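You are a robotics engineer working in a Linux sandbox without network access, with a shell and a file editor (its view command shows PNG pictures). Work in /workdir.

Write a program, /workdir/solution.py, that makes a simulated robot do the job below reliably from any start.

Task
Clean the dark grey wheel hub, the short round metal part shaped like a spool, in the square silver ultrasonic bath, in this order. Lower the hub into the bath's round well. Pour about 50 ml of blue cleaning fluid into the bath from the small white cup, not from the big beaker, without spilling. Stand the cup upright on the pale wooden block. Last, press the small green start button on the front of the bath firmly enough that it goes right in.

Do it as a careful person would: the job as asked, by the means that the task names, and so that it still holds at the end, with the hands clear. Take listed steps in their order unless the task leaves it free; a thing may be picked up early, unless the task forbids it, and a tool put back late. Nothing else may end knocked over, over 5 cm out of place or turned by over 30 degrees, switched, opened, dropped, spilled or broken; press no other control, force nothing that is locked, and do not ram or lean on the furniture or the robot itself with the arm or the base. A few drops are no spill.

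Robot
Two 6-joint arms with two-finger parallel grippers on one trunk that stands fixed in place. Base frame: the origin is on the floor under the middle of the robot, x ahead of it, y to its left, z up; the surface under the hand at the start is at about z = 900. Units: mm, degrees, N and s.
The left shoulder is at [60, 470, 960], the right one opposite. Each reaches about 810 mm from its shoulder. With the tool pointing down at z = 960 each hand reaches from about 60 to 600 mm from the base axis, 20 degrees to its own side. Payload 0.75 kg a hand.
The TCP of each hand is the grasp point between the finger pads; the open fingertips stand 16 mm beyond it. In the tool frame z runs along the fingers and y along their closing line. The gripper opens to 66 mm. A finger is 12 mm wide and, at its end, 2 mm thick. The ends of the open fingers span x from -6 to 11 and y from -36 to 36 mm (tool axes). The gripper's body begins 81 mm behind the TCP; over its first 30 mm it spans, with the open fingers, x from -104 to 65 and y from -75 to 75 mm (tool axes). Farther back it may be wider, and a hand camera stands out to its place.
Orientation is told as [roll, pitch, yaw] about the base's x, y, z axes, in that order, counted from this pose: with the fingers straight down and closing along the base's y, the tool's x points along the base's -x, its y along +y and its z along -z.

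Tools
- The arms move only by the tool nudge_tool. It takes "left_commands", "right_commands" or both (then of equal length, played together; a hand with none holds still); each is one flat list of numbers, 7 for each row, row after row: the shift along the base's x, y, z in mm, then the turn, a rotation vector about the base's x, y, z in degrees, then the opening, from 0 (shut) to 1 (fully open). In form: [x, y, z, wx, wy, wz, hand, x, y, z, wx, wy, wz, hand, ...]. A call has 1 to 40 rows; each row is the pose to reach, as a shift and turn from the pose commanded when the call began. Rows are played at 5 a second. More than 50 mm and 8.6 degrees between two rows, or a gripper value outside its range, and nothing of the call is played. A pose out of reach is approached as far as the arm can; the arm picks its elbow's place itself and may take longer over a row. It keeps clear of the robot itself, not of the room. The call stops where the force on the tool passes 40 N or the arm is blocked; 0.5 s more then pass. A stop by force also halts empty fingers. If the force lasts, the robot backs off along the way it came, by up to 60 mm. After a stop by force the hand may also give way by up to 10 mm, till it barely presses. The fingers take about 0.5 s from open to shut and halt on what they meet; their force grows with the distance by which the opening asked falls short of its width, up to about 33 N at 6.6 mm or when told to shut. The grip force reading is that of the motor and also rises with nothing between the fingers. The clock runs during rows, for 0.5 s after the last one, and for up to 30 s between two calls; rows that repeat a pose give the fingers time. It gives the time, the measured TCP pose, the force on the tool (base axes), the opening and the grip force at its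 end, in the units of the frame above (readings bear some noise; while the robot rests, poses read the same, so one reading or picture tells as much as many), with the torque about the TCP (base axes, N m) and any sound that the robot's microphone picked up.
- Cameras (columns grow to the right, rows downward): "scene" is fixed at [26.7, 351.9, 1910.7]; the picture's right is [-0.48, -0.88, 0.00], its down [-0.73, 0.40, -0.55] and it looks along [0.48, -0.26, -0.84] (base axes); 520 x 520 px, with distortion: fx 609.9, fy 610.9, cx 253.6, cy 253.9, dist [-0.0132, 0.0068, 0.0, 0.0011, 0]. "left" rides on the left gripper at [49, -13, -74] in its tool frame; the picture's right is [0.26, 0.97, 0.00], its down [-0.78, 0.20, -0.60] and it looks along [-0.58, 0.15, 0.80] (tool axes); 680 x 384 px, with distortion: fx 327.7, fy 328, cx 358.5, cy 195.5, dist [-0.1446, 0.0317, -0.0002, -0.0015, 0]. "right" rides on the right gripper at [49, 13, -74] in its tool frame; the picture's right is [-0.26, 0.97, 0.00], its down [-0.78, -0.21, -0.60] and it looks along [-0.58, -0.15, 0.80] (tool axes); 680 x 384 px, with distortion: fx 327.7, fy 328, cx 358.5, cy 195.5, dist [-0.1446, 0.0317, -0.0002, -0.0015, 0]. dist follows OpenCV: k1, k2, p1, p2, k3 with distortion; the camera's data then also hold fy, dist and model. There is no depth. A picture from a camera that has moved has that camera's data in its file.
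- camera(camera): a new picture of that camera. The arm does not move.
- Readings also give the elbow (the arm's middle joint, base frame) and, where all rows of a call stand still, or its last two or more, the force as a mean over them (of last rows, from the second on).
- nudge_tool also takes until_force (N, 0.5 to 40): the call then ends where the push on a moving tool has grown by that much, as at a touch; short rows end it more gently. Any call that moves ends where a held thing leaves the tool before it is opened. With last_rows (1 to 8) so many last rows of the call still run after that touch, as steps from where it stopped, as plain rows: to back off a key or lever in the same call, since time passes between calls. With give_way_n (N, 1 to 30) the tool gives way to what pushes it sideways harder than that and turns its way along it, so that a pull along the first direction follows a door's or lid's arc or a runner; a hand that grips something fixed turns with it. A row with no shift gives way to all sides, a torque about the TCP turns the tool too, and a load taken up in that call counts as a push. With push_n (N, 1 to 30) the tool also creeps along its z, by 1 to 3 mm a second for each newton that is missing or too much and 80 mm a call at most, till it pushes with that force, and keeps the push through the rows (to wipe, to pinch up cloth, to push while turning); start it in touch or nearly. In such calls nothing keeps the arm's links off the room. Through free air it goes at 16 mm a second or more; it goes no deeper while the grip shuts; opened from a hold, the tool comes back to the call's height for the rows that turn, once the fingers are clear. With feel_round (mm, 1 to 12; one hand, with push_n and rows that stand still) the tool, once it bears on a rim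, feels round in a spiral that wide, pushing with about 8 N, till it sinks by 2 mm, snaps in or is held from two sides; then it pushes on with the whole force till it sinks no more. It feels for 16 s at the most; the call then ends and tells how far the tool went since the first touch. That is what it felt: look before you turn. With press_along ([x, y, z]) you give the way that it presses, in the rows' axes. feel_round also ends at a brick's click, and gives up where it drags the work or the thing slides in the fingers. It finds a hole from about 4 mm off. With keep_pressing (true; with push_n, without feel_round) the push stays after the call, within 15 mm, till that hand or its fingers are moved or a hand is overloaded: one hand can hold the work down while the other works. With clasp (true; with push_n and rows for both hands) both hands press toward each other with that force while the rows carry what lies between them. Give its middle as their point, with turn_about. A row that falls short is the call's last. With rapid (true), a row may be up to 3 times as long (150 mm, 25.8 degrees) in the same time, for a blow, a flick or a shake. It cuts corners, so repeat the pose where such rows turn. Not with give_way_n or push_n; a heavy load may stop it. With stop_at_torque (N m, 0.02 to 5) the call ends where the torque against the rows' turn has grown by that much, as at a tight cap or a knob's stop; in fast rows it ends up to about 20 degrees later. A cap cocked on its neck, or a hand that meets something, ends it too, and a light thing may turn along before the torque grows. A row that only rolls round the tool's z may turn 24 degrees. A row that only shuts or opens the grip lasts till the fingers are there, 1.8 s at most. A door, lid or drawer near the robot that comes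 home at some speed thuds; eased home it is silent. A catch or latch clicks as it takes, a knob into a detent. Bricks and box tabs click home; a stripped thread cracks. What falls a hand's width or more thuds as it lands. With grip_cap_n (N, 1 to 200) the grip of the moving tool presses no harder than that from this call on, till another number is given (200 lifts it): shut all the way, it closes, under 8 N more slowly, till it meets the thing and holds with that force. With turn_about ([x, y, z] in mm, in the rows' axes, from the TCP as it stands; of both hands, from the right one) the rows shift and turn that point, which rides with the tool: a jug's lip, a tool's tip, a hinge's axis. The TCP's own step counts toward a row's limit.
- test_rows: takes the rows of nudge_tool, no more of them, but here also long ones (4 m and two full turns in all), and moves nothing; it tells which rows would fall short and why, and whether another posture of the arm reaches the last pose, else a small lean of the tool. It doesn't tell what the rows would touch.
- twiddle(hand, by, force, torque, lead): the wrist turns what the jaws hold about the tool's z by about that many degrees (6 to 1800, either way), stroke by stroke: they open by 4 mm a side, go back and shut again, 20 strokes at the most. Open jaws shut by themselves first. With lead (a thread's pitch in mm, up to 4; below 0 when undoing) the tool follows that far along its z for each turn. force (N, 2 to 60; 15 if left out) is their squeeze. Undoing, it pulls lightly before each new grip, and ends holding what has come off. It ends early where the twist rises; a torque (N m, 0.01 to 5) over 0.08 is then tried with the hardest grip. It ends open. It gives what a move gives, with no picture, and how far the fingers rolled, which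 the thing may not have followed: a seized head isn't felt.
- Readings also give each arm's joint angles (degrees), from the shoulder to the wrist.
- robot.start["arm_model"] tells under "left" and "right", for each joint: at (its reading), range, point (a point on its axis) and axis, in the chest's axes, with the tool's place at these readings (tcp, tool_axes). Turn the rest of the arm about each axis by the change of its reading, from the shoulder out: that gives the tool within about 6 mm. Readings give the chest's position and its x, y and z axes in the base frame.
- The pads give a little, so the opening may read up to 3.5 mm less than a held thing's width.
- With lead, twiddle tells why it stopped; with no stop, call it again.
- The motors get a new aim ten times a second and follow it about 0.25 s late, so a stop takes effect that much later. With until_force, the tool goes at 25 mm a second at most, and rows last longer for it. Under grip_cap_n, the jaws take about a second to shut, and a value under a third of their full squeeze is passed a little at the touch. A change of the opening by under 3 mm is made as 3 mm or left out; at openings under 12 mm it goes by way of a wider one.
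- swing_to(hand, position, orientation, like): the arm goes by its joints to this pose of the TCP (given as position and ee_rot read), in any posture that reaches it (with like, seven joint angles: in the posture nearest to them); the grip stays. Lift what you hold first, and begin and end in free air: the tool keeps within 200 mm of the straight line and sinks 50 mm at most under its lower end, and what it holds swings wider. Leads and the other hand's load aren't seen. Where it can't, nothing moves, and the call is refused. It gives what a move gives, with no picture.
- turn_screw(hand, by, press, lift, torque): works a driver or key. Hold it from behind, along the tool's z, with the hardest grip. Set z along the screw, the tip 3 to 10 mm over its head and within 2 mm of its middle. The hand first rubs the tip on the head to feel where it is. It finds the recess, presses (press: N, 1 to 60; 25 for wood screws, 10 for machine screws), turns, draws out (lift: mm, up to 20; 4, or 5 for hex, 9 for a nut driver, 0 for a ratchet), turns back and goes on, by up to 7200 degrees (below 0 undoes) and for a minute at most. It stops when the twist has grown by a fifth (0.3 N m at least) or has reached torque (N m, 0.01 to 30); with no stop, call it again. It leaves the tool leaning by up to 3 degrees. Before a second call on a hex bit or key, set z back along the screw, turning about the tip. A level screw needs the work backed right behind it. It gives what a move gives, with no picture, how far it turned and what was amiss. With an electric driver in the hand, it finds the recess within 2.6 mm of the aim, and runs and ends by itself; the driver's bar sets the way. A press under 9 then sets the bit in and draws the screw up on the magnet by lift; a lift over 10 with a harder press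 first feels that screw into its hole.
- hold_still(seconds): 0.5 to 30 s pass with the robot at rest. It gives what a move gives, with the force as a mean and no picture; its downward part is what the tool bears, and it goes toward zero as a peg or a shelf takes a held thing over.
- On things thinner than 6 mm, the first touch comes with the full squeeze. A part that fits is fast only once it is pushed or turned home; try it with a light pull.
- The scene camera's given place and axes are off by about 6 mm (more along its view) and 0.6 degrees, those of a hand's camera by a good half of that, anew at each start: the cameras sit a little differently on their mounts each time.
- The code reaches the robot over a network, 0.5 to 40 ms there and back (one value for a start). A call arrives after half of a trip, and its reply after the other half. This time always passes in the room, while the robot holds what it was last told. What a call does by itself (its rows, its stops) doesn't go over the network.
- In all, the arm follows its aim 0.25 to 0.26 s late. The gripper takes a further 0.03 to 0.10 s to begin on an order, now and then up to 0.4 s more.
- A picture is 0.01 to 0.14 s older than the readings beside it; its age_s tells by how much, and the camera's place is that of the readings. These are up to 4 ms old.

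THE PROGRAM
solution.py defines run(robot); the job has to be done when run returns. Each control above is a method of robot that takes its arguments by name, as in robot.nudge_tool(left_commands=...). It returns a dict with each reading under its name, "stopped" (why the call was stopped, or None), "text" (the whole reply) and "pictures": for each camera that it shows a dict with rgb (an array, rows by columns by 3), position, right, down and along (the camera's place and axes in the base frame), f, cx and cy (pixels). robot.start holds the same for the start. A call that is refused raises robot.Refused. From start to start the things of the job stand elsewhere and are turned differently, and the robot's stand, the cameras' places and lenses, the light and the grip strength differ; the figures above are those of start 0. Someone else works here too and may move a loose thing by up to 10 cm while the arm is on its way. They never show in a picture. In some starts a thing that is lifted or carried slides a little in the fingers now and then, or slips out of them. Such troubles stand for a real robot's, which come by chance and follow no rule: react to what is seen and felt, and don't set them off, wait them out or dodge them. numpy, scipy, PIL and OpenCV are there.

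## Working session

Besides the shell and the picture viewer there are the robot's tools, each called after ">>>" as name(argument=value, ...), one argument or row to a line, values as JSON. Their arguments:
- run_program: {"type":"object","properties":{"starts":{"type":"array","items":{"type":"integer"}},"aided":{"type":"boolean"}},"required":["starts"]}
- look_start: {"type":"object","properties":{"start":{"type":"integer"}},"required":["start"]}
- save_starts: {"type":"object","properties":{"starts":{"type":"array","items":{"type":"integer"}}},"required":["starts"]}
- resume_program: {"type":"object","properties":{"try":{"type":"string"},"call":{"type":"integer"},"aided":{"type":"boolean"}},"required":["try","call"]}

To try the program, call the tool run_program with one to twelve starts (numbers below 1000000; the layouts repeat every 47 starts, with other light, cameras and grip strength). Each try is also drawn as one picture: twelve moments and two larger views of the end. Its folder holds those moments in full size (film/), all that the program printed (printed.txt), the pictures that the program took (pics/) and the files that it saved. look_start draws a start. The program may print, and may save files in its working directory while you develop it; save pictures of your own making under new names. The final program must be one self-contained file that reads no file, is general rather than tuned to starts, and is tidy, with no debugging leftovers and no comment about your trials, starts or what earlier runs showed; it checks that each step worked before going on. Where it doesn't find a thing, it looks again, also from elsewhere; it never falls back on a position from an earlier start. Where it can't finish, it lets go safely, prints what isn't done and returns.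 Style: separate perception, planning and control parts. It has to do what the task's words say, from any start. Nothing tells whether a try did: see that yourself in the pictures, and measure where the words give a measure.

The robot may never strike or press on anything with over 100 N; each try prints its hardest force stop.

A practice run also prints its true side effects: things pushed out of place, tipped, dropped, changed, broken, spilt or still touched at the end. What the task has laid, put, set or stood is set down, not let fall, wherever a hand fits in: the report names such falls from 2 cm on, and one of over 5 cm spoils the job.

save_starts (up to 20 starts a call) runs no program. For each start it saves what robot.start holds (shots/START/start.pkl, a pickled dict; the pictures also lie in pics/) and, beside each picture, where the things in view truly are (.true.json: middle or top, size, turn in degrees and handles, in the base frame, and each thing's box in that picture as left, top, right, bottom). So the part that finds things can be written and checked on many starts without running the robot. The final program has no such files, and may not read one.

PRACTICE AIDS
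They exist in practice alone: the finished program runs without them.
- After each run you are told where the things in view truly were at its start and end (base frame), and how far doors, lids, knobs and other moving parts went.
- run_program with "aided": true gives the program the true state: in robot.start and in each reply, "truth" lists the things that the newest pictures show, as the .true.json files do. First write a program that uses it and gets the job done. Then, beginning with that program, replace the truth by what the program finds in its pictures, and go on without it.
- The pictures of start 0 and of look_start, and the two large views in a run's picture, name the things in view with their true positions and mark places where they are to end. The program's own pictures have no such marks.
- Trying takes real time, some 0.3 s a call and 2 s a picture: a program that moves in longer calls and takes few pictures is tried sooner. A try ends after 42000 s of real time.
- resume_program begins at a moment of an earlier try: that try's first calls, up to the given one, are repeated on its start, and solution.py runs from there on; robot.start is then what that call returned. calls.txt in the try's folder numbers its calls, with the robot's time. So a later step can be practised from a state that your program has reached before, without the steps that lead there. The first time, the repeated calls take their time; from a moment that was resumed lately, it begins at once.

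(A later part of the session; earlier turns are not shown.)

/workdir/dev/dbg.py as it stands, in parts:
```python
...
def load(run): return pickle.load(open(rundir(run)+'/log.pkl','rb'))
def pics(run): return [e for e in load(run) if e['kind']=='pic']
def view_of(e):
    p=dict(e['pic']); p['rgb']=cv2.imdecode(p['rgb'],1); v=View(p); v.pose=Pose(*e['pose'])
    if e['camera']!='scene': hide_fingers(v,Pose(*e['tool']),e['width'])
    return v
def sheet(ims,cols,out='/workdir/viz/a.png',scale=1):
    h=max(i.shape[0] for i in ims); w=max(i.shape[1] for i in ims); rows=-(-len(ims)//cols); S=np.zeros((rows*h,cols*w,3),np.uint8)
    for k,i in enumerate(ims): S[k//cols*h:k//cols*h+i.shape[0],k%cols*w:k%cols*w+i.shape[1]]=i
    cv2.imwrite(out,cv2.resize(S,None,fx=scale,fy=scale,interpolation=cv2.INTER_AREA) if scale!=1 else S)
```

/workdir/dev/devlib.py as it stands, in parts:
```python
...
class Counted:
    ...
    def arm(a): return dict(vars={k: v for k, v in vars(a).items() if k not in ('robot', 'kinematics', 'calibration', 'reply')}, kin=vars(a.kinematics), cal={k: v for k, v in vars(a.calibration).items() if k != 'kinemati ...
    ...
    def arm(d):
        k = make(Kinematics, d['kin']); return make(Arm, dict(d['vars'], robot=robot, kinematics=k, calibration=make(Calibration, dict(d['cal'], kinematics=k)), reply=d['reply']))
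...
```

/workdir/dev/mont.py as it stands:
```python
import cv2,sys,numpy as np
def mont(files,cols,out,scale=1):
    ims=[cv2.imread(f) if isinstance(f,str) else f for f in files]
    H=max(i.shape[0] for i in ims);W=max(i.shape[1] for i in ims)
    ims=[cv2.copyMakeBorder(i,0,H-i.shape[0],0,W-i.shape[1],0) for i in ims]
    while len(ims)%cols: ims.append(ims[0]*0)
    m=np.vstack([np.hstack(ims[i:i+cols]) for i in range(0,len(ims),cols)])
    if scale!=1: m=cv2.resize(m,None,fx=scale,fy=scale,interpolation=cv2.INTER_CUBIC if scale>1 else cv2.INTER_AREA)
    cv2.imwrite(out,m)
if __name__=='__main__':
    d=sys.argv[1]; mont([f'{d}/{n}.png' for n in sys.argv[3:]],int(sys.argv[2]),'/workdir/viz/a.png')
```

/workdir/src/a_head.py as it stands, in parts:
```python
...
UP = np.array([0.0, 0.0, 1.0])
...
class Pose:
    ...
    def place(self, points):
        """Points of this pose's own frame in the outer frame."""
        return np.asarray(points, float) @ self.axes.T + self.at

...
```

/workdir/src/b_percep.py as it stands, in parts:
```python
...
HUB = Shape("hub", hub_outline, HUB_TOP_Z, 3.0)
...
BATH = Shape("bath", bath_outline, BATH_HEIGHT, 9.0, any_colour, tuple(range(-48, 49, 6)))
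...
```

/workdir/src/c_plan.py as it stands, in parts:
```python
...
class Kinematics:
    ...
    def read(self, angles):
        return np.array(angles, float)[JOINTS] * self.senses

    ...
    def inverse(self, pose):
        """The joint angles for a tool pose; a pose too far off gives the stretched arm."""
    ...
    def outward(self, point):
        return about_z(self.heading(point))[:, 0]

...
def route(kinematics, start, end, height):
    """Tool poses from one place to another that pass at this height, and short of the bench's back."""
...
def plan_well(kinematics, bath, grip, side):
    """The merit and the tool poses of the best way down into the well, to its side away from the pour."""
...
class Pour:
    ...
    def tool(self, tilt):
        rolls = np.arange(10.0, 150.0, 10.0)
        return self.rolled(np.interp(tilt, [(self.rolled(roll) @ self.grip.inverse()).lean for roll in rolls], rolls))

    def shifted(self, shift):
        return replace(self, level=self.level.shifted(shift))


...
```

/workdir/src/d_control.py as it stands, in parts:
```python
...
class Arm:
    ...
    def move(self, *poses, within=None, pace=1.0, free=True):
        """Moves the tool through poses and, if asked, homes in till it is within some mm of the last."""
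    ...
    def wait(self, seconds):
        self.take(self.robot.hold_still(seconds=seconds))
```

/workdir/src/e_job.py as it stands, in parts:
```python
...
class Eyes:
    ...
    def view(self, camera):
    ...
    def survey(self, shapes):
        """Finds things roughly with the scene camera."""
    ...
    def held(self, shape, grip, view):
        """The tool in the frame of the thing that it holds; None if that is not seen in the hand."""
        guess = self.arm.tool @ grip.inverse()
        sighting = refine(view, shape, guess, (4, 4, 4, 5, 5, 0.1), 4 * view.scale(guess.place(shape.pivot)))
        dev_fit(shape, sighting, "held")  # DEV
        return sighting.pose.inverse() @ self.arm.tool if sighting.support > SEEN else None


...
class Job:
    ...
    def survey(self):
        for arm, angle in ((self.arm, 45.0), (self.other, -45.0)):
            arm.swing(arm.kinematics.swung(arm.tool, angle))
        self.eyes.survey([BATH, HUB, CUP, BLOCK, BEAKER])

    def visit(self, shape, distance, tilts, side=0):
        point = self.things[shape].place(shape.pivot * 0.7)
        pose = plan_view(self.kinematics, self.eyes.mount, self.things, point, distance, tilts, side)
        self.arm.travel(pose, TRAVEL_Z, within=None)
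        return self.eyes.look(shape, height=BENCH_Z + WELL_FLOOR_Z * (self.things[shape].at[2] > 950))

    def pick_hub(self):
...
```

```bash
cd /workdir && cat src/d_control.py src/e_job.py
```

```text
# ----------------------------------------------------------------------------
# Control: the arm
# ----------------------------------------------------------------------------

ROW_SHIFT, ROW_TURN, ROWS_A_CALL = 24.0, 4.5, 40
JOINT_FRICTION = np.array([0.12, 0.7, 0.5, 0.25, 0.22, 0.22])  # degrees by which a joint trails its command


class Unfinished(Exception):
    """The job cannot be carried on."""


class Arm:
    """Brings one arm's joints to wanted readings, making up for their friction and sag."""

    def __init__(self, robot, side):
        self.robot, self.side = robot, side
        self.kinematics = Kinematics(robot.start, side)
        self.calibration = Calibration(self.kinematics)
        self.take(robot.start)
        self.command, self.opening = self.q, self.width
        self.sag, self.friction = np.zeros(6), JOINT_FRICTION.copy()

    def take(self, reply):
        self.reply, self.width = reply, reply[self.side + "_width"]
        self.q = self.kinematics.read(reply[self.side + "_joint angles"])

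    @property
    def tool(self):
        return self.kinematics.forward(self.q + self.calibration.offsets)

    def swing(self, pose):
        """Goes to a pose in free air in a way that makes the commanded pose known exactly."""
        angles = Rotation.from_matrix(pose.axes @ TOOL_DOWN).as_euler("xyz", degrees=True)
        self.take(self.robot.swing_to(hand=self.side, position=pose.at.tolist(), orientation=angles.tolist()))
        self.command = self.kinematics.inverse(pose)
        dev_move(self, [self.command])  # DEV

    def play(self, commands, **options):
        """Plays joint commands as rows; tells whether all of them ran."""
        limits = self.kinematics.limits
        commands = np.clip(commands, limits[:, 0] + 6, limits[:, 1] - 6)
        for part in np.array_split(commands, -(-len(commands) // ROWS_A_CALL)):
            start = self.kinematics.forward(self.command)
            rows = [np.r_[pose.at - start.at, turn_vector(pose.axes @ start.axes.T), self.opening / FULL_OPENING]
                    for pose in map(self.kinematics.forward, part)]
            self.take(self.robot.nudge_tool(**{self.side + "_commands": np.ravel(rows).tolist()}, **options))
            self.command = part[-1]
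            dev_move(self, part)  # DEV
            if self.reply["stopped"] or any("out of reach" in key for key in self.reply):
                self.command = self.q
                return False
        return True

    def eased(self, path, pace):
        """Joint angles along a path, one for each row, starting and ending slowly."""
        poses = [self.kinematics.forward(q) for q in path]
        rows = np.cumsum([0.0] + [max(length(b.at - a.at) / ROW_SHIFT, length(turn_vector(b.axes @ a.axes.T)) / ROW_TURN,
                                      1e-6) for a, b in zip(poses, poses[1:])])
        rows = np.maximum(rows, np.cumsum(np.r_[0.0, np.abs(np.diff(path, axis=0)).max(1) / 8]))
        shares = np.linspace(0, 1, 2 + int(1.4 * rows[-1] / pace))
        shares -= 0.4 * np.sin(2 * np.pi * shares) / (2 * np.pi)
        return np.stack([np.interp(shares * rows[-1], rows, angles) for angles in np.transpose(path)], 1)

    def follow(self, path, pace=1.0, free=True):
        """Leads the joints along a path; what they lag in free air is learnt for the next move."""
        angles, lead, commands = self.eased([self.q, *path], pace), self.command - self.q, []
        senses = np.zeros(6)
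        for before, q in zip(angles, angles[1:]):
            moving = np.abs(q - before) > 0.05 / len(angles)
            senses = np.where(moving, np.sign(q - before), senses)
            lead = np.where(moving, self.sag + senses * self.friction, lead)
            commands.append(q + lead)
        done = self.play(commands + commands[-1:])
        if done and free:
            self.sag = np.where(senses != 0, self.command - self.q - senses * self.friction, self.sag)
        return done

    def move(self, *poses, within=None, pace=1.0, free=True):
        """Moves the tool through poses and, if asked, homes in till it is within some mm of the last."""
        offsets = self.calibration.offsets
        path = [self.q + offsets]
        for pose in poses:
            path += self.kinematics.way(path[-1], pose)
        done, goal = self.follow(path[1:] - offsets, pace, free), self.kinematics.forward(path[-1])
        dev_err(self, goal, 0)  # DEV
        for _ in range(6 if within else 0):
            tool = self.tool
            if not done or max(length(goal.at - tool.at), 1.5 * length(turn_vector(goal.axes @ tool.axes.T))) < within:
                break
            done = self.follow([path[-1] - offsets])
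            dev_err(self, goal, _ + 1)  # DEV
        return done

    def travel(self, pose, height, within=5.0, pace=1.0):
        """Moves the tool to a pose by way of a safe height."""
        if not self.move(*route(self.kinematics, self.tool, pose, height), within=within, pace=pace):
            self.move(*route(self.kinematics, self.tool, pose, height + 30), within=within, pace=0.5)

    def lower(self, pose, beyond=18.0):
        """Lowers the tool toward a pose and past it till something bears it; tells whether something does."""
        for depth in np.arange(-9.0, beyond, 3.0):
            goal = pose.shifted(-depth * UP)
            self.move(goal, free=depth < -8)
            if self.tool.at[2] - goal.at[2] > 5.0:
                return True
        return False

    def roll(self, pose, rate, hold=0.0):
        """Turns the last joint alone to where this pose has it, at so many degrees a second."""
        angle = self.kinematics.inverse(pose)[5] - self.calibration.offsets[5] - self.q[5]
        shares = np.linspace(0, 1, 2 + int(5 * abs(angle) / rate))[1:]
        shares = np.r_[shares - 0.5 * np.sin(2 * np.pi * shares) / (2 * np.pi), np.ones(round(5 * hold))]
        resting = self.q + self.sag
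        return self.play([resting + np.eye(6)[5] * (share * angle + np.sign(angle) * self.friction[5]) for share in shares])

    def grip(self, opening, rows=4, **options):
        """Brings the fingers to an opening, over several rows so that they go gently."""
        self.opening = opening
        self.play([self.command] * rows, **options)

    def wait(self, seconds):
        self.take(self.robot.hold_still(seconds=seconds))
# ----------------------------------------------------------------------------
# Control: looking
# ----------------------------------------------------------------------------

LOOSE_AREA, BATH_AREA = ((190.0, -330.0), (660.0, 620.0)), ((450.0, -150.0), (830.0, 550.0))
SEEN, WELL_SEEN = 0.42, 0.6


class Eyes:
    """Takes the pictures and keeps where each thing was last seen."""

    def __init__(self, robot, arm):
        self.robot, self.arm, self.things = robot, arm, {}
        view = View(robot.start["pictures"][arm.side])
        self.mount = true_mount(view, arm.tool, arm.width) or arm.tool.inverse() @ view.pose
        print("mount", self.mount.at.round(1), (arm.tool.inverse() @ view.pose).at.round(1))  # DEV

    def view(self, camera):
        reply = self.robot.camera(camera=camera)
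        view = View(reply["pictures"][camera])
        if camera == self.arm.side:
            view.pose = self.arm.tool @ self.mount
            hide_fingers(view, self.arm.tool, self.arm.width)
        dev_pic(self.arm, camera, reply, view, "")  # DEV
        return view

    def survey(self, shapes):
        """Finds things roughly with the scene camera."""
        view = self.view("scene")
        for shape in shapes:
            sighting = search(view, shape, *(BATH_AREA if shape is BATH else LOOSE_AREA), [BENCH_Z], SCENE_SPREAD)
            dev_fit(shape, sighting)  # DEV
            if sighting.support > SEEN:
                self.things[shape] = sighting.pose

    def look(self, shape, view=None, around=130.0, height=BENCH_Z):
        """Finds a standing thing near where it was last seen, with the hand's camera; tells whether it is there."""
        view, believed = view or self.view(self.arm.side), self.things[shape]
        sighting = refine(view, shape, believed, HAND_SPREAD, 8 * view.scale(believed.place(shape.pivot)))
        if sighting.support < WELL_SEEN and around:
            dev_fit(shape, sighting, "first")  # DEV
            found = search(view, shape, believed.at[:2] - around, believed.at[:2] + around,
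                           [height, height - 18, height + 18], HAND_SPREAD)
            sighting = max(sighting, found, key=lambda option: option.evidence)
        if shape is CUP and sighting.support > SEEN:
            sighting, fluid = standing_cup(view, sighting, HAND_SPREAD)
            print("  fluid", fluid and (round(fluid.volume, 1), round(fluid.tilt, 1), round(fluid.misfit, 3)))  # DEV
        dev_fit(shape, sighting)  # DEV
        if sighting.support < SEEN or sighting.in_view < 0.25:
            return False
        seen = self.arm.tool.inverse() @ sighting.pose
        self.arm.calibration.learn(self.arm.q, seen, height, (0.7, 0.7, 1.0 + length(seen.at) / 60))
        self.things[shape] = self.arm.tool @ seen
        print("   offsets", self.arm.calibration.offsets.round(1), "now", self.things[shape].at.round(1), round(self.things[shape].lean, 1))  # DEV
        return True

    def held(self, shape, grip, view):
        """The tool in the frame of the thing that it holds; None if that is not seen in the hand."""
        guess = self.arm.tool @ grip.inverse()
        sighting = refine(view, shape, guess, (4, 4, 4, 5, 5, 0.1), 4 * view.scale(guess.place(shape.pivot)))
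        dev_fit(shape, sighting, "held")  # DEV
        return sighting.pose.inverse() @ self.arm.tool if sighting.support > SEEN else None


# ----------------------------------------------------------------------------
# Control: the steps of the job
# ----------------------------------------------------------------------------

TRAVEL_Z, HUB_TRAVEL_Z = 1105.0, 1135.0


class Job:
    def __init__(self, robot):
        self.arm, self.other = Arm(robot, "left"), Arm(robot, "right")
        self.kinematics, self.eyes = self.arm.kinematics, Eyes(robot, self.arm)
        self.things = self.eyes.things

    def survey(self):
        for arm, angle in ((self.arm, 45.0), (self.other, -45.0)):
            arm.swing(arm.kinematics.swung(arm.tool, angle))
        self.eyes.survey([BATH, HUB, CUP, BLOCK, BEAKER])

    def visit(self, shape, distance, tilts, side=0):
        point = self.things[shape].place(shape.pivot * 0.7)
        pose = plan_view(self.kinematics, self.eyes.mount, self.things, point, distance, tilts, side)
        self.arm.travel(pose, TRAVEL_Z, within=None)
        return self.eyes.look(shape, height=BENCH_Z + WELL_FLOOR_Z * (self.things[shape].at[2] > 950))

    def pick_hub(self):
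        arm, things = self.arm, self.things
        self.side = plan_cup_grip(self.kinematics, things)[1]
        tilt = plan_hub_tilt(self.kinematics, things[BATH], self.side)
        self.visit(HUB, 220, (5, 15, -5))
        grip = hub_grip(plan_hub_grip(self.kinematics, things, tilt), tilt)
        arm.move(backed(on(things[HUB], grip), 45, 15), within=3.0)
        self.eyes.look(HUB)
        arm.opening = HUB_OPENING
        for _ in range(3):
            arm.move(backed(on(things[HUB], grip), 0, 15), within=1.0)
            self.eyes.look(HUB)
            print("  off", (arm.tool.at - backed(on(things[HUB], grip), 0, 15).at).round(1))  # DEV
            if length((arm.tool.at - backed(on(things[HUB], grip), 0, 15).at)[:2]) < 1.5:
                break
        arm.move(backed(on(things[HUB], grip), 0, 6), within=1.0)
        arm.move(on(things[HUB], grip), free=False)
        self.eyes.look(HUB, around=0)
        print("  off", (arm.tool.at - on(things[HUB], grip).at).round(1))  # DEV
        arm.grip(0.0)
        print("width", arm.width)  # DEV
        grip = self.eyes.held(HUB, things[HUB].inverse() @ arm.tool, self.eyes.view("left"))
        arm.move(backed(arm.tool, 0, 35), pace=0.4)
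        grip = self.eyes.held(HUB, grip, self.eyes.view("left"))
        print("width", arm.width, grip.at, (arm.tool @ grip.inverse()).lean)  # DEV
        return grip

    def place_hub(self, grip):
        arm, things = self.arm, self.things
        way = plan_well(self.kinematics, things[BATH], grip, self.side)[1]
        arm.travel(way[0].shifted(-110 * self.kinematics.outward(way[0].at) + 10 * UP), HUB_TRAVEL_Z)
        view = self.eyes.view("left")
        grip = self.eyes.held(HUB, grip, view)
        view.hide((arm.tool @ grip.inverse()).place(HUB_BODY))
        self.eyes.look(BATH, view)
        way = plan_well(self.kinematics, things[BATH], grip, self.side)[1]
        arm.move(way[0], within=4.0)
        arm.move(*way[1:-1], within=2.0, pace=0.5)
        print("borne", arm.lower(way[-1]))
        things[HUB] = arm.tool @ grip.inverse()
        arm.grip(HUB_OPENING + 4)
        arm.move(*way[-2::-1], pace=0.5)
        arm.opening = FULL_OPENING

    def pick_cup(self):
        arm, things = self.arm, self.things
        side = self.side
        self.visit(HUB, 240, (45, 55, 65, 75), side)
        self.eyes.look(BATH)
        self.visit(BLOCK, 220, (45, 55, 65, 75), side)
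        self.visit(CUP, 200, (45, 55, 65, 75), side)
        grip = cup_grip(plan_cup_grip(self.kinematics, things, (side,))[0])
        arm.move(backed(on(things[CUP], grip), 20, 70), within=3.0)
        self.eyes.look(CUP)
        for back in (65, 30, 0):
            arm.move(backed(on(things[CUP], grip), back), within=1.2, pace=0.5)
            self.eyes.look(CUP, around=0)
            print("  off", (backed(on(things[CUP], grip), back).local(arm.tool.at)).round(1))  # DEV
        arm.grip(0.0, 8, grip_cap_n=15.0)
        print("width", arm.width, arm.reply["left_grasp_force"])  # DEV
        grip = things[CUP].inverse() @ arm.tool
        self.eyes.held(CUP, grip, self.eyes.view("left"))
        arm.move(backed(arm.tool, 0, 35), pace=0.4)
        self.eyes.held(CUP, grip, self.eyes.view("left"))
        print("width", arm.width, grip.at, (arm.tool @ grip.inverse()).lean)  # DEV
        self.grip = self.measure(grip)[0]

    def measure(self, grip):
        view = self.eyes.view("left")
        grip = self.eyes.held(CUP, grip, view) or grip
        sighting, fluid = standing_cup(view, Sighting(self.arm.tool @ grip.inverse(), 0, 0), (4, 4, 4, 5, 5, 0.1))
        dev_fit(CUP, sighting, "fluid")  # DEV
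        print("  fluid", fluid and (round(fluid.volume, 1), round(fluid.tilt, 1), round(fluid.misfit, 3)), self.arm.width)  # DEV
        return sighting.pose.inverse() @ self.arm.tool, fluid.volume

    def fluid(self, grip):
        view = self.eyes.view("left")
        cup = self.arm.tool @ (self.eyes.held(CUP, grip, view) or grip).inverse()
        fluid = measure_fluid(view, cup, cup.axes[2], 3.0)
        print("  fluid", fluid and (round(fluid.volume, 1), round(fluid.tilt, 1), round(fluid.misfit, 3), round(volume_kept(fluid.tilt), 1)), self.arm.width)  # DEV
        return fluid

    def pour(self):
        arm, things, side = self.arm, self.things, self.side
        grip, volume = self.measure(self.grip)
        first, last = tilt_keeping(volume), tilt_keeping(volume - 50)
        pour = plan_pour(self.kinematics, things, grip, side, [first - 16, first - 3, (first + last) / 2, last + 3])
        upright = turned_to(grip, self.kinematics.heading(things[BATH].at) + 20 * side)
        upright = Pose(pour.level.at - 40 * self.kinematics.outward(pour.level.at) + 15 * UP, upright.axes)
        print("tilts", first, last, pour.level.at, stream(pour.tool(55) @ grip.inverse()), things[BATH].at, things[HUB].at)  # DEV
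        arm.travel(upright, TRAVEL_Z + 10, within=None, pace=0.6)
        grip, volume = self.measure(grip)
        pour = replace(pour, grip=grip)
        arm.move(pour.tool(first - 16), within=3.0, pace=0.4)
        self.fluid(grip)
        dev_pour(self, pour, grip, volume)
        arm.wait(4.0)
        self.fluid(grip)
        arm.move(upright, pace=0.4)
        self.grip = self.measure(grip)[0]

    def stand_cup(self):
        arm, things, grip, side = self.arm, self.things, self.grip, self.side
        del things[CUP]
        over, down = plan_stand(self.kinematics, things, grip, side, block_spots(things[BLOCK]))
        arm.travel(over, TRAVEL_Z + 10, within=3.0, pace=0.6)
        self.measure(grip)
        self.eyes.view("scene")
        arm.move(down.shifted(18 * UP), within=2.0, pace=0.5)
        print("borne", arm.lower(down))
        things[CUP] = arm.tool @ grip.inverse()
        arm.grip(FULL_OPENING, 6)
        self.eyes.view("left")
        arm.move(backed(arm.tool, 65), pace=0.5)
        arm.move(backed(arm.tool, -20, 60), pace=0.5)
        self.eyes.look(CUP, height=BENCH_Z + BLOCK_HEIGHT)

    def press(self):
        arm, things = self.arm, self.things
        self.visit(BATH, 330, (20, 10, 30))
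        heading = plan_press(self.kinematics, things)
        inward = things[BATH].axes[:, 0]
        arm.travel(backed(press_pose(things[BATH], heading).shifted(-25 * inward), 70, 20), TRAVEL_Z)
        self.eyes.look(BATH, around=0)
        arm.move(press_pose(things[BATH], heading).shifted(-25 * inward), within=2.0)
        self.eyes.view("left")
        arm.grip(0.0, grip_cap_n=200)
        self.eyes.view("left")


def run(robot):
    job = Job(robot)
    job.survey()
    job.visit(BATH, 400, (20, 25, 15, 30))
    job.place_hub(job.pick_hub())
    job.pick_cup()
    dev_checkpoint(job, "pour")  # DEV
    job.pour()
    job.stand_cup()
    dev_checkpoint(job, "press")  # DEV
```

```bash
cd /workdir && cat dev/build.py dev/devlib.py dev/x_pour.py dev/dbg.py dev/show.py dev/held.py; ls runs runs/*/ | head -80
```

```text
import sys,glob,base64,pickle
# usage: build.py [final] [extra.py ...] [ckpt.pkl]
args=sys.argv[1:]; final='final' in args
parts=[open(f).read() for f in sorted(glob.glob('/workdir/src/*.py'))]
if final:
    text='\n\n'.join(parts); text=''.join(l for l in text.splitlines(True) if '# DEV' not in l)
else:
    text='\n\n'.join(parts+[open('/workdir/dev/devlib.py').read()]+[open(a).read() for a in args if a.endswith('.py')])
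    ck=[a for a in args if a.endswith('.pkl')]
    if ck:
        b=open(ck[0],'rb').read(); print('call',pickle.loads(b)['calls'])
        text+='\ndef run(robot):\n    resumed(dev_restore(robot,%r))\n'%base64.b64encode(b).decode()
    text+='''
_run = run
def run(robot):
    try: _run(Counted(robot))
    finally: dev_dump()
'''
open('/workdir/solution.py','w').write(text)
compile(text,'solution.py','exec')
import pickle
np.set_printoptions(linewidth=220, suppress=True)
DEVLOG = []
NAMES={'hub':'wheel hub with a proud bearing','cup':'degreaser cup','beaker':'beaker of cleaning fluid','block':'pine offcut','bath':'ultrasonic bath'}
def dev_move(arm, part):
    r = arm.reply
    DEVLOG.append(dict(kind='move', side=arm.side, cmd=np.array(part), q=arm.q, sag=arm.sag.copy(), friction=arm.friction.copy(), offsets=arm.calibration.offsets.copy(), opening=arm.opening,
                       reply={k: v for k, v in r.items() if k not in ('pictures', 'text', 'truth', 'arm_model')}))
    odd = {k: v for k, v in r.items() if 'reach' in k or 'sound' in k or (k == 'stopped' and v)}
    if odd: print('  !!', r['t'], odd)
def dev_err(arm, goal, n):
    t = arm.tool
    DEVLOG.append(dict(kind='err', n=n, dp=t.at - goal.at, dr=turn_vector(t.axes @ goal.axes.T), at=goal.at))
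    if DEV_VERBOSE: print('   mv%d' % n, goal.at.round(0), 'err', (t.at - goal.at).round(1), turn_vector(t.axes @ goal.axes.T).round(1), 'lead', (arm.command - arm.q).round(1), 'F', arm.reply.get(arm.side + '_mean force'), 'w', arm.width)
def dev_pic(arm, camera, reply, view, tag):
    pic = dict(reply['pictures'][camera]); pic['rgb'] = cv2.imencode('.png', np.asarray(pic['rgb'], np.uint8))[1]
    DEVLOG.append(dict(kind='pic', camera=camera, pic=pic, q=arm.q, offsets=arm.calibration.offsets.copy(), width=arm.width, t=arm.reply['t'], tag=tag,
                       pose=(view.pose.at, view.pose.axes), tool=(arm.tool.at, arm.tool.axes), truth=reply.get('truth'), fits=[]))
def dev_fit(shape, sighting, note=''):
    pics = [e for e in DEVLOG if e['kind'] == 'pic']; e = pics[-1]
    e['fits'].append((shape.name, sighting.pose.at, sighting.pose.axes, sighting.support, sighting.in_view, note))
    T = {t['name']: t for t in e['truth'] or []}; t = T.get(NAMES[shape.name]); err = ''
    if t: err = 'true %s err %s' % (t['centre'], (sighting.pose.at - [*t['centre'][:2], t['foot_top_z'][0]]).round(0))
    print(' p%d %s %s %s at %s lean %.1f sup %.2f view %.2f %s' % (len(pics) - 1, e['camera'], shape.name, note, sighting.pose.at.round(1), sighting.pose.lean, sighting.support, sighting.in_view, err))
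def dev_dump():
    pickle.dump(DEVLOG, open('log.pkl', 'wb'))
DEV_VERBOSE = False
class Counted:
    def __init__(s, robot): s._r = robot; s.calls = 0
    def __getattr__(s, name):
        a = getattr(s._r, name)
        if name in ('start', 'Refused'): return a
        def call(*x, **k):
            s.calls += 1
            return a(*x, **k)
        return call
def dev_plain(v):
    if isinstance(v, Pose): return ('__pose', v.at, v.axes)
    return v
def dev_checkpoint(job, name):
    def arm(a): return dict(vars={k: v for k, v in vars(a).items() if k not in ('robot', 'kinematics', 'calibration', 'reply')}, kin=vars(a.kinematics), cal={k: v for k, v in vars(a.calibration).items() if k != 'kinematics'}, reply={k: v for k, v in a.reply.items() if k not in ('pictures', 'truth')})
    def plain(d): return {k: dev_plain(v) for k, v in d.items() if isinstance(v, (Pose, int, float, bool, str, np.ndarray, np.generic, type(None)))}
    state = dict(arm=arm(job.arm), other=arm(job.other), eyes=plain(vars(job.eyes)), job=plain(vars(job)), things={s.name: dev_plain(p) for s, p in job.things.items()}, calls=job.arm.robot.calls)
    pickle.dump(state, open('ckpt_%s.pkl' % name, 'wb')); print('CHECKPOINT', name, 'call', job.arm.robot.calls, 't', job.arm.reply['t'])
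def dev_restore(robot, blob):
    import base64
    st = pickle.loads(base64.b64decode(blob))
    def un(v): return Pose(v[1], v[2]) if isinstance(v, tuple) and v and v[0] == '__pose' else v
    def make(cls, d):
        o = cls.__new__(cls); vars(o).update({k: un(v) for k, v in d.items()}); return o
    def arm(d):
        k = make(Kinematics, d['kin']); return make(Arm, dict(d['vars'], robot=robot, kinematics=k, calibration=make(Calibration, dict(d['cal'], kinematics=k)), reply=d['reply']))
    a = arm(st['arm']); shapes = {s.name: s for s in (HUB, CUP, BEAKER, BLOCK, BATH)}; things = {shapes[n]: un(p) for n, p in st['things'].items()}
    eyes = make(Eyes, dict(st['eyes'], robot=robot, arm=a, things=things)); robot.calls = st['calls']
    return make(Job, dict(st['job'], arm=a, other=arm(st['other']), kinematics=a.kinematics, eyes=eyes, things=things))
RATE, HOLD, OVER = 35.0, 0.6, 0.0
def dev_pour(job, pour, grip, volume):
    arm = job.arm
    first, last = tilt_keeping(volume), tilt_keeping(volume - 50)
    print('POUR', volume, first, last + OVER, RATE, HOLD)
    arm.roll(pour.tool(last + OVER), RATE, HOLD)
    job.fluid(grip); job.eyes.view('scene'); print(arm.reply['t'], arm.reply['left_force'])
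    arm.roll(pour.tool(first - 16), 70.0)
    print(arm.reply['t'])
def resumed(job):
    job.pour(); job.stand_cup()
import sys,json,pickle,time,glob
sys.path.insert(0,'/workdir/dev')
from mont import mont
exec(''.join(open(f).read() for f in sorted(glob.glob('/workdir/src/*.py'))))
np.set_printoptions(linewidth=200,suppress=True)
N={'hub':'wheel hub with a proud bearing','cup':'degreaser cup','beaker':'beaker of cleaning fluid','block':'pine offcut','bath':'ultrasonic bath'}
SH={s.name:s for s in (HUB,CUP,BEAKER,BLOCK,BATH)}
def draw(v,outline_of,pose,size=380,crop=True,gamma=1,im=None):
    o=outline_of(pose.local(v.pose.at)); px,n=trace(v,pose,o); off,st=nearest_edges(v,px,n,o[:,6].astype(int),2); ok=(abs(off)<1)&(st>FAINT_EDGE); sh=v.shows(px)
    if im is None: im=(255*(v.rgb[...,::-1]/255)**gamma).astype('uint8')
    if crop and sh.any():
        c=(px[sh].max(0)+px[sh].min(0))/2; h=(px[sh].max(0)-px[sh].min(0)).max()*.65; s=size/2/h; M=np.array([[s,0,size/2-s*c[0]],[0,s,size/2-s*c[1]]])
        im=cv2.warpAffine(im,M,(size,size),flags=cv2.INTER_CUBIC); px=px@M[:,:2].T+M[:,2]
    im=im.copy()
    for p,k,s in zip(px,ok,sh): cv2.circle(im,(int(p[0]*16),int(p[1]*16)),20,(255,128,0) if not s else (0,255,0) if k else (0,0,255),-1,cv2.LINE_AA,4)
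    return im
def layout(i):
    s0=pickle.load(open(f'/workdir/shots/{i}/start.pkl','rb'))
    T={t['name']:t for c in('scene','left') for t in json.load(open(f'/workdir/shots/{i}/pics/000_{c}.true.json'))['things']}
    return s0,{sh:standing(*T[N[sh.name]]['centre'][:2],900,T[N[sh.name]]['yaw']+(90 if sh is BATH else 0)) for sh in (HUB,CUP,BEAKER,BLOCK,BATH)}
def rundir(run): return run if '/' in str(run) else sorted(glob.glob('/workdir/runs/%03d_*'%int(run)))[0]
def load(run): return pickle.load(open(rundir(run)+'/log.pkl','rb'))
def pics(run): return [e for e in load(run) if e['kind']=='pic']
def view_of(e):
    p=dict(e['pic']); p['rgb']=cv2.imdecode(p['rgb'],1); v=View(p); v.pose=Pose(*e['pose'])
    if e['camera']!='scene': hide_fingers(v,Pose(*e['tool']),e['width'])
    return v
def sheet(ims,cols,out='/workdir/viz/a.png',scale=1):
    h=max(i.shape[0] for i in ims); w=max(i.shape[1] for i in ims); rows=-(-len(ims)//cols); S=np.zeros((rows*h,cols*w,3),np.uint8)
    for k,i in enumerate(ims): S[k//cols*h:k//cols*h+i.shape[0],k%cols*w:k%cols*w+i.shape[1]]=i
    cv2.imwrite(out,cv2.resize(S,None,fx=scale,fy=scale,interpolation=cv2.INTER_AREA) if scale!=1 else S)
# show.py run cols scale idx...   (idx like 3 or run:3)
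exec(open('/workdir/dev/dbg.py').read())
run=sys.argv[1]; ims=[]
for a in sys.argv[4:]:
    r,i=a.split(':') if ':' in a else (run,a)
    e=pics(r)[int(i)]; v=view_of(e); im=(255*(v.rgb[...,::-1]/255)**.8).astype('uint8')
    for name,at,axes,*_ in {f[0]:f for f in e['fits']}.values(): im=draw(v,SH[name].outline,Pose(at,axes),crop=False,im=im)
    if im.shape[0]>384: im=cv2.resize(im,(384,384),interpolation=cv2.INTER_AREA)
    im=np.ascontiguousarray(im); cv2.putText(im,a,(5,20),0,.7,(0,255,255),2); ims.append(im)
sheet(ims,int(sys.argv[2]),scale=float(sys.argv[3]))
exec(open('/workdir/dev/dbg.py').read())
for run in sys.argv[1:]:
  for k,e in enumerate(pics(run)):
    for f in e['fits']:
        if f[5]=='held' and f[0]=='hub':
            T=Pose(*e['tool']); H=T.inverse()@Pose(f[1],f[2]); 
            print(run,k,e['t'],'w',e['width'],'bearing mid in tool',H.place([0,0,50]).round(1),'axis',H.axes[:,2].round(2),round(math.degrees(math.acos(-H.axes[2,2])),1),'sup %.2f'%f[3])
runs:
003_start0
004_start0
005_start0
006_start0
007_start0
008_start0
009_start0

runs/003_start0/:
calls.txt
film
film.png
log.pkl
pics
printed.txt
solution.py

runs/004_start0/:
calls.txt
film
film.png
log.pkl
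pics
printed.txt
solution.py

runs/005_start0/:
calls.txt
film
film.png
log.pkl
pics
printed.txt
solution.py

runs/006_start0/:
calls.txt
film
film.png
log.pkl
pics
printed.txt
solution.py

runs/007_start0/:
calls.txt
film
film.png
log.pkl
pics
printed.txt
solution.py

runs/008_start0/:
calls.txt
film
film.png
log.pkl
pics
printed.txt
solution.py

runs/009_start0/:
calls.txt
film
film.png
log.pkl
pics
printed.txt
solution.py
```

```bash
cd /workdir && cat runs/009_start0/calls.txt | cut -c1-220; cat runs/009_start0/printed.txt | cut -c1-200; python3 dev/held.py 6 7 9
```

```text
1 1.7 s swing_to
2 3.3 s swing_to
3 3.3 s camera
4 11.6 s nudge_tool
5 11.7 s camera
6 17.1 s nudge_tool
7 17.1 s camera
8 20.2 s nudge_tool
9 20.2 s camera
10 21.6 s nudge_tool
11 22.5 s nudge_tool
12 23.4 s nudge_tool
13 24.4 s nudge_tool
14 25.3 s nudge_tool
15 26.2 s nudge_tool
16 27.1 s nudge_tool
17 27.1 s camera
18 28.1 s nudge_tool
19 29.0 s nudge_tool
20 30.0 s nudge_tool
21 30.0 s camera
22 31.6 s nudge_tool
23 31.6 s camera
24 33.5 s nudge_tool
25 33.6 s camera
26 38.4 s nudge_tool
27 44.0 s nudge_tool
28 45.1 s nudge_tool
29 45.1 s camera
mount [ 48.8 -13.8 -76.4] [ 48.3 -12.7 -75.2]
 p0 scene bath  at [732.4 279.  899.3] lean 0.0 sup 0.81 view 1.00 true [727.0, 265.0, 970.0] err [ 5. 14. -1.]
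 p0 scene hub  at [328.  147.3 900. ] lean 0.0 sup 0.73 view 1.00 true [323.0, 132.0, 922.0] err [ 5. 15.  0.]
 p0 scene cup  at [507.4 101.4 899.9] lean 0.0 sup 0.81 view 1.00 true [503.0, 85.0, 935.0] err [ 4. 16. -0.]
 p0 scene block  at [340.7 -11.1 899.7] lean 0.1 sup 0.79 view 1.00 true [335.0, -29.0, 917.0] err [ 6. 18. -0.]
 p0 scene beaker  at [471.9 442.4 900. ] lean 0.0 sup 0.66 view 1.00 true [468.0, 430.0, 965.0] err [ 4. 12. -0.]
 p1 left bath first at [722.3 278.7 901.8] lean 2.7 sup 0.19 view 0.97 true [727.0, 265.0, 970.0] err [-5. 14.  2.]
 p1 left bath  at [716.7 258.  887. ] lean 2.3 sup 0.91 view 0.91 true [727.0, 265.0, 970.0] err [-10.  -7. -13.]
   offsets [-0.  -0.1 -0.2  0.8 -1.6  0.5] now [733.4 259.1 900.5] 0.1
 p2 left hub first at [329.8 142.6 894.4] lean 0.4 sup 0.37 view 1.00 true [323.0, 132.0, 922.0] err [ 7. 11. -6.]
 p2 left hub  at [327.8 130.6 901.9] lean 1.1 sup 0.83 view 1.00 true [323.0, 132.0, 922.0] err [ 5. -1.  2.]
   offsets [ 0.  -0.1 -0.1  1.6 -1.3 -0.3] now [330.1 136.3 900.4] 0.2
 p3 left hub  at [332.3 139.6 898.9] lean 1.1 sup 0.80 view 0.76 true [323.0, 132.0, 922.0] err [ 9.  8. -1.]
   offsets [-0.  -0.1 -0.2  1.4 -1.7 -1.2] now [332.5 137.1 900.1] 0.3
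 p4 left hub  at [333.2 137.1 901.1] lean 0.2 sup 0.83 view 0.80 true [323.0, 132.0, 922.0] err [10.  5.  1.]
   offsets [-0.  -0.  -0.1  1.4 -1.9 -1.2] now [333.3 136.9 900.5] 0.1
  off [-0.2 -0.2 -1.9]
 p5 left hub  at [333.2 136.3 901.4] lean 0.2 sup 0.78 view 0.85 true [323.0, 132.0, 922.0] err [10.  4.  1.]
   offsets [-0.   0.1 -0.   1.4 -2.  -1.1] now [333.4 136.4 900.8] 0.2
  off [-0.2 -0.9  0.7]
width 30.4
 p6 left hub held at [333.8 136.5 900.7] lean 0.2 sup 0.78 view 0.79 true [323.0, 132.0, 923.0] err [11.  5.  1.]
 p7 left hub held at [333.4 137.5 929.1] lean 0.9 sup 0.84 view 0.79 true [324.0, 133.0, 952.0] err [9. 5. 0.]
width 30.4 [-1.08939047  1.386393   63.86375423] 0.9110844979883876
  !! 38.4 {'stopped': 'stopped in row 19 (left hand): the held thing left the tool; the commanded pose is now the measured one'}
 p8 left hub held at [ 626.9  322.9 1076.3] lean 12.8 sup 0.21 view 0.53 true [498.0, 158.0, 935.0] err [129. 165. 184.]
Traceback (most recent call last):
  File "solution.py", line 1418, in run
    try: _run(Counted(robot))
         ~~~~^^^^^^^^^^^^^^^^
  File "solution.py", line 1339, in run
    job.place_hub(job.pick_hub())
    ~~~~~~~~~~~~~^^^^^^^^^^^^^^^^
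  File "solution.py", line 1238, in place_hub
    view.hide((arm.tool @ grip.inverse()).place(HUB_BODY))
                          ^^^^^^^^^^^^
AttributeError: 'NoneType' object has no attribute 'inverse'
6 7 35.9 w 28.8 bearing mid in tool [ 6.7 -0.  12.2] axis [-0.59  0.   -0.81] 36.2 sup 0.84
6 8 37.9 w 28.8 bearing mid in tool [ 6.8  0.  12.1] axis [-0.59  0.   -0.81] 36.1 sup 0.79
6 9 44.6 w 28.8 bearing mid in tool [ 6.7 -0.1 12. ] axis [-0.59  0.   -0.8 ] 36.4 sup 0.81
7 6 31.6 w 30.4 bearing mid in tool [ 5.9 -0.1 12.7] axis [-0.58  0.01 -0.81] 35.7 sup 0.81
7 7 33.6 w 30.4 bearing mid in tool [ 5.7  0.1 12.9] axis [-0.57 -0.01 -0.82] 34.8 sup 0.83
7 8 40.0 w 29.2 bearing mid in tool [ 5.3 -0.1 13.9] axis [-0.6 -0.  -0.8] 36.6 sup 0.71
9 6 31.6 w 30.4 bearing mid in tool [ 6.4 -0.  12.4] axis [-0.57  0.   -0.82] 34.8 sup 0.78
9 7 33.5 w 30.4 bearing mid in tool [ 6.4 -0.  12.4] axis [-0.57  0.   -0.82] 34.6 sup 0.84
9 8 45.1 w 0.0 bearing mid in tool [ 7.2 -0.6 12.8] axis [-0.62 -0.01 -0.78] 38.5 sup 0.21
```

View /workdir/runs/009_start0/film.png

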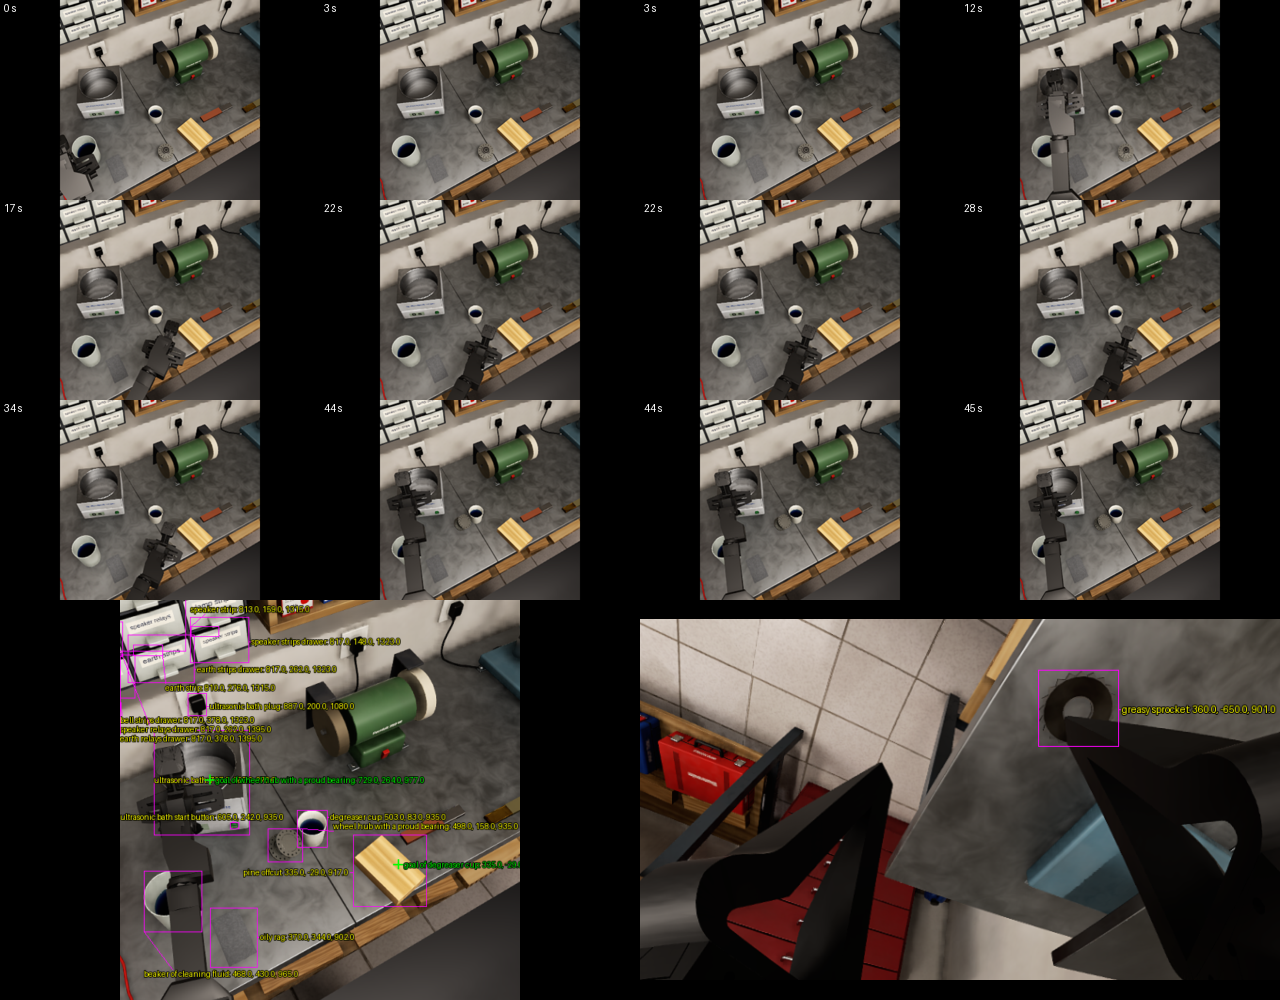

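```bash
cd /workdir && cat > dev/zoom.py <<'E'
# zoom.py run:idx x0 y0 x1 y1 scale gamma ...
exec(open('/workdir/dev/dbg.py').read())
x0,y0,x1,y1=map(int,sys.argv[1].split(',')); sc=float(sys.argv[2]); g=float(sys.argv[3]); cols=int(sys.argv[4]); ims=[]
for a in sys.argv[5:]:
    r,i=a.split(':'); v=view_of(pics(r)[int(i)]); im=(255*(v.rgb[y0:y1,x0:x1,::-1]/255)**g).astype('uint8')
    im=cv2.resize(im,None,fx=sc,fy=sc,interpolation=cv2.INTER_CUBIC); cv2.putText(im,a,(5,20),0,.7,(0,255,255),2); ims.append(im)
sheet(ims,cols)
E
python3 dev/zoom.py 200,20,520,260 2 0.5 2 6:8 7:6 7:8 9:7; grep -n "weight\|mass" -r start0 shots/0/pics/*.true.json | head; python3 - <<'E'
import json
T=json.load(open('/workdir/shots/0/pics/000_scene.true.json'))['things']
for t in T:
    if 'hub' in t['name'] or 'cup' in t['name'] or 'bath' in t['name']: print(t)
E
```

```text
{'name': 'wheel hub with a proud bearing', 'centre': [323.0, 132.0, 922.0], 'size': [68.0, 68.0, 45.0], 'yaw': -153.0, 'tilt': 0, 'foot_top_z': [900.0, 945.0], 'box': [254, 373, 296, 420]}
{'name': 'ultrasonic bath', 'centre': [727.0, 265.0, 970.0], 'size': [200.0, 205.0, 140.0], 'yaw': -111.0, 'tilt': 0, 'foot_top_z': [900.0, 1040.0], 'box': [43, 169, 168, 309]}
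{'name': 'degreaser cup', 'centre': [503.0, 85.0, 935.0], 'size': [68.0, 66.0, 70.0], 'yaw': 18.0, 'tilt': 0, 'foot_top_z': [900.0, 970.0], 'box': [230, 274, 268, 322]}
{'name': 'ultrasonic bath start button', 'centre': [605.0, 242.0, 935.0], 'handles': [[600.0, 243.0, 935.0]], 'moves': 'slides', 'axis': [0.94, -0.35, 0.0], 'now': -0.0, 'shut_open': [0.0, 4.0], 'box': [143, 289, 154, 297]}
{'name': 'hub bearing', 'centre': [323.0, 132.0, 950.0], 'moves': 'slides', 'axis': [0.0, 0.0, -1.0], 'now': 0.0, 'shut_open': [0.0, 9.0], 'box': [266, 381, 285, 401]}
```

View /workdir/viz/a.png

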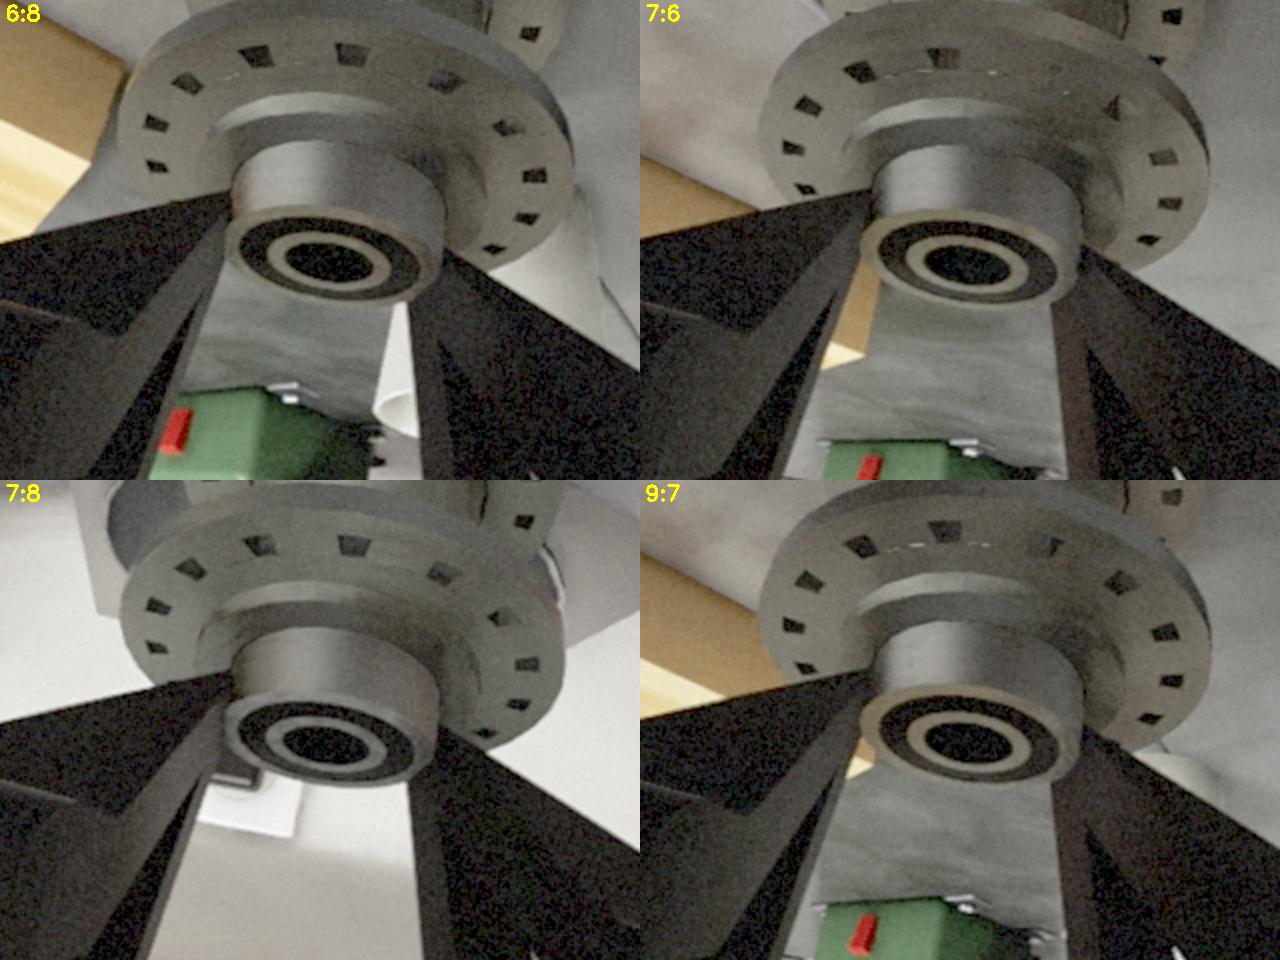

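```bash
cd /workdir && cat >> dev/devlib.py <<'E'
import builtins
DEV_OUT = open('out.txt', 'w')
def say(*a):
    builtins.print(*a); builtins.print(*a, file=DEV_OUT, flush=True)
def print(*a):
    builtins.print(*a, file=DEV_OUT, flush=True)
E
cat > dev/x_hub.py <<'E'
def run(robot):
    job = Job(robot); arm = job.arm
    job.survey()
    job.visit(BATH, 400, (20, 25, 15, 30))
    grip = job.pick_hub()
    def report(tag):
        nonlocal grip
        g = job.eyes.held(HUB, grip, job.eyes.view('left'))
        if g is None or arm.width < 10: say(tag, arm.reply['t'], 'LOST', arm.width); return False
        grip = g; H = g.inverse()
        say(tag, arm.reply['t'], 'w', arm.width, arm.reply['left_grasp_force'], H.place([0,0,50]).round(1), round(math.degrees(math.acos(-H.axes[2,2])),1)); return True
    report('lift'); home = arm.tool.shifted(UP * (1135 - arm.tool.at[2]))
    arm.wait(10); report('still')
    arm.move(home); report('up')
    way = plan_well(job.kinematics, job.things[BATH], grip, job.side)[1]
    far = way[0].shifted(-110 * job.kinematics.outward(way[0].at) + 10 * UP)
    for k in range(3):
        arm.move(*route(job.kinematics, arm.tool, far, 1135))
        if not report('far'): return
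        arm.move(*route(job.kinematics, arm.tool, home, 1135))
        if not report('home'): return
E
python3 dev/build.py dev/x_hub.py
```

```text
(no output)
```

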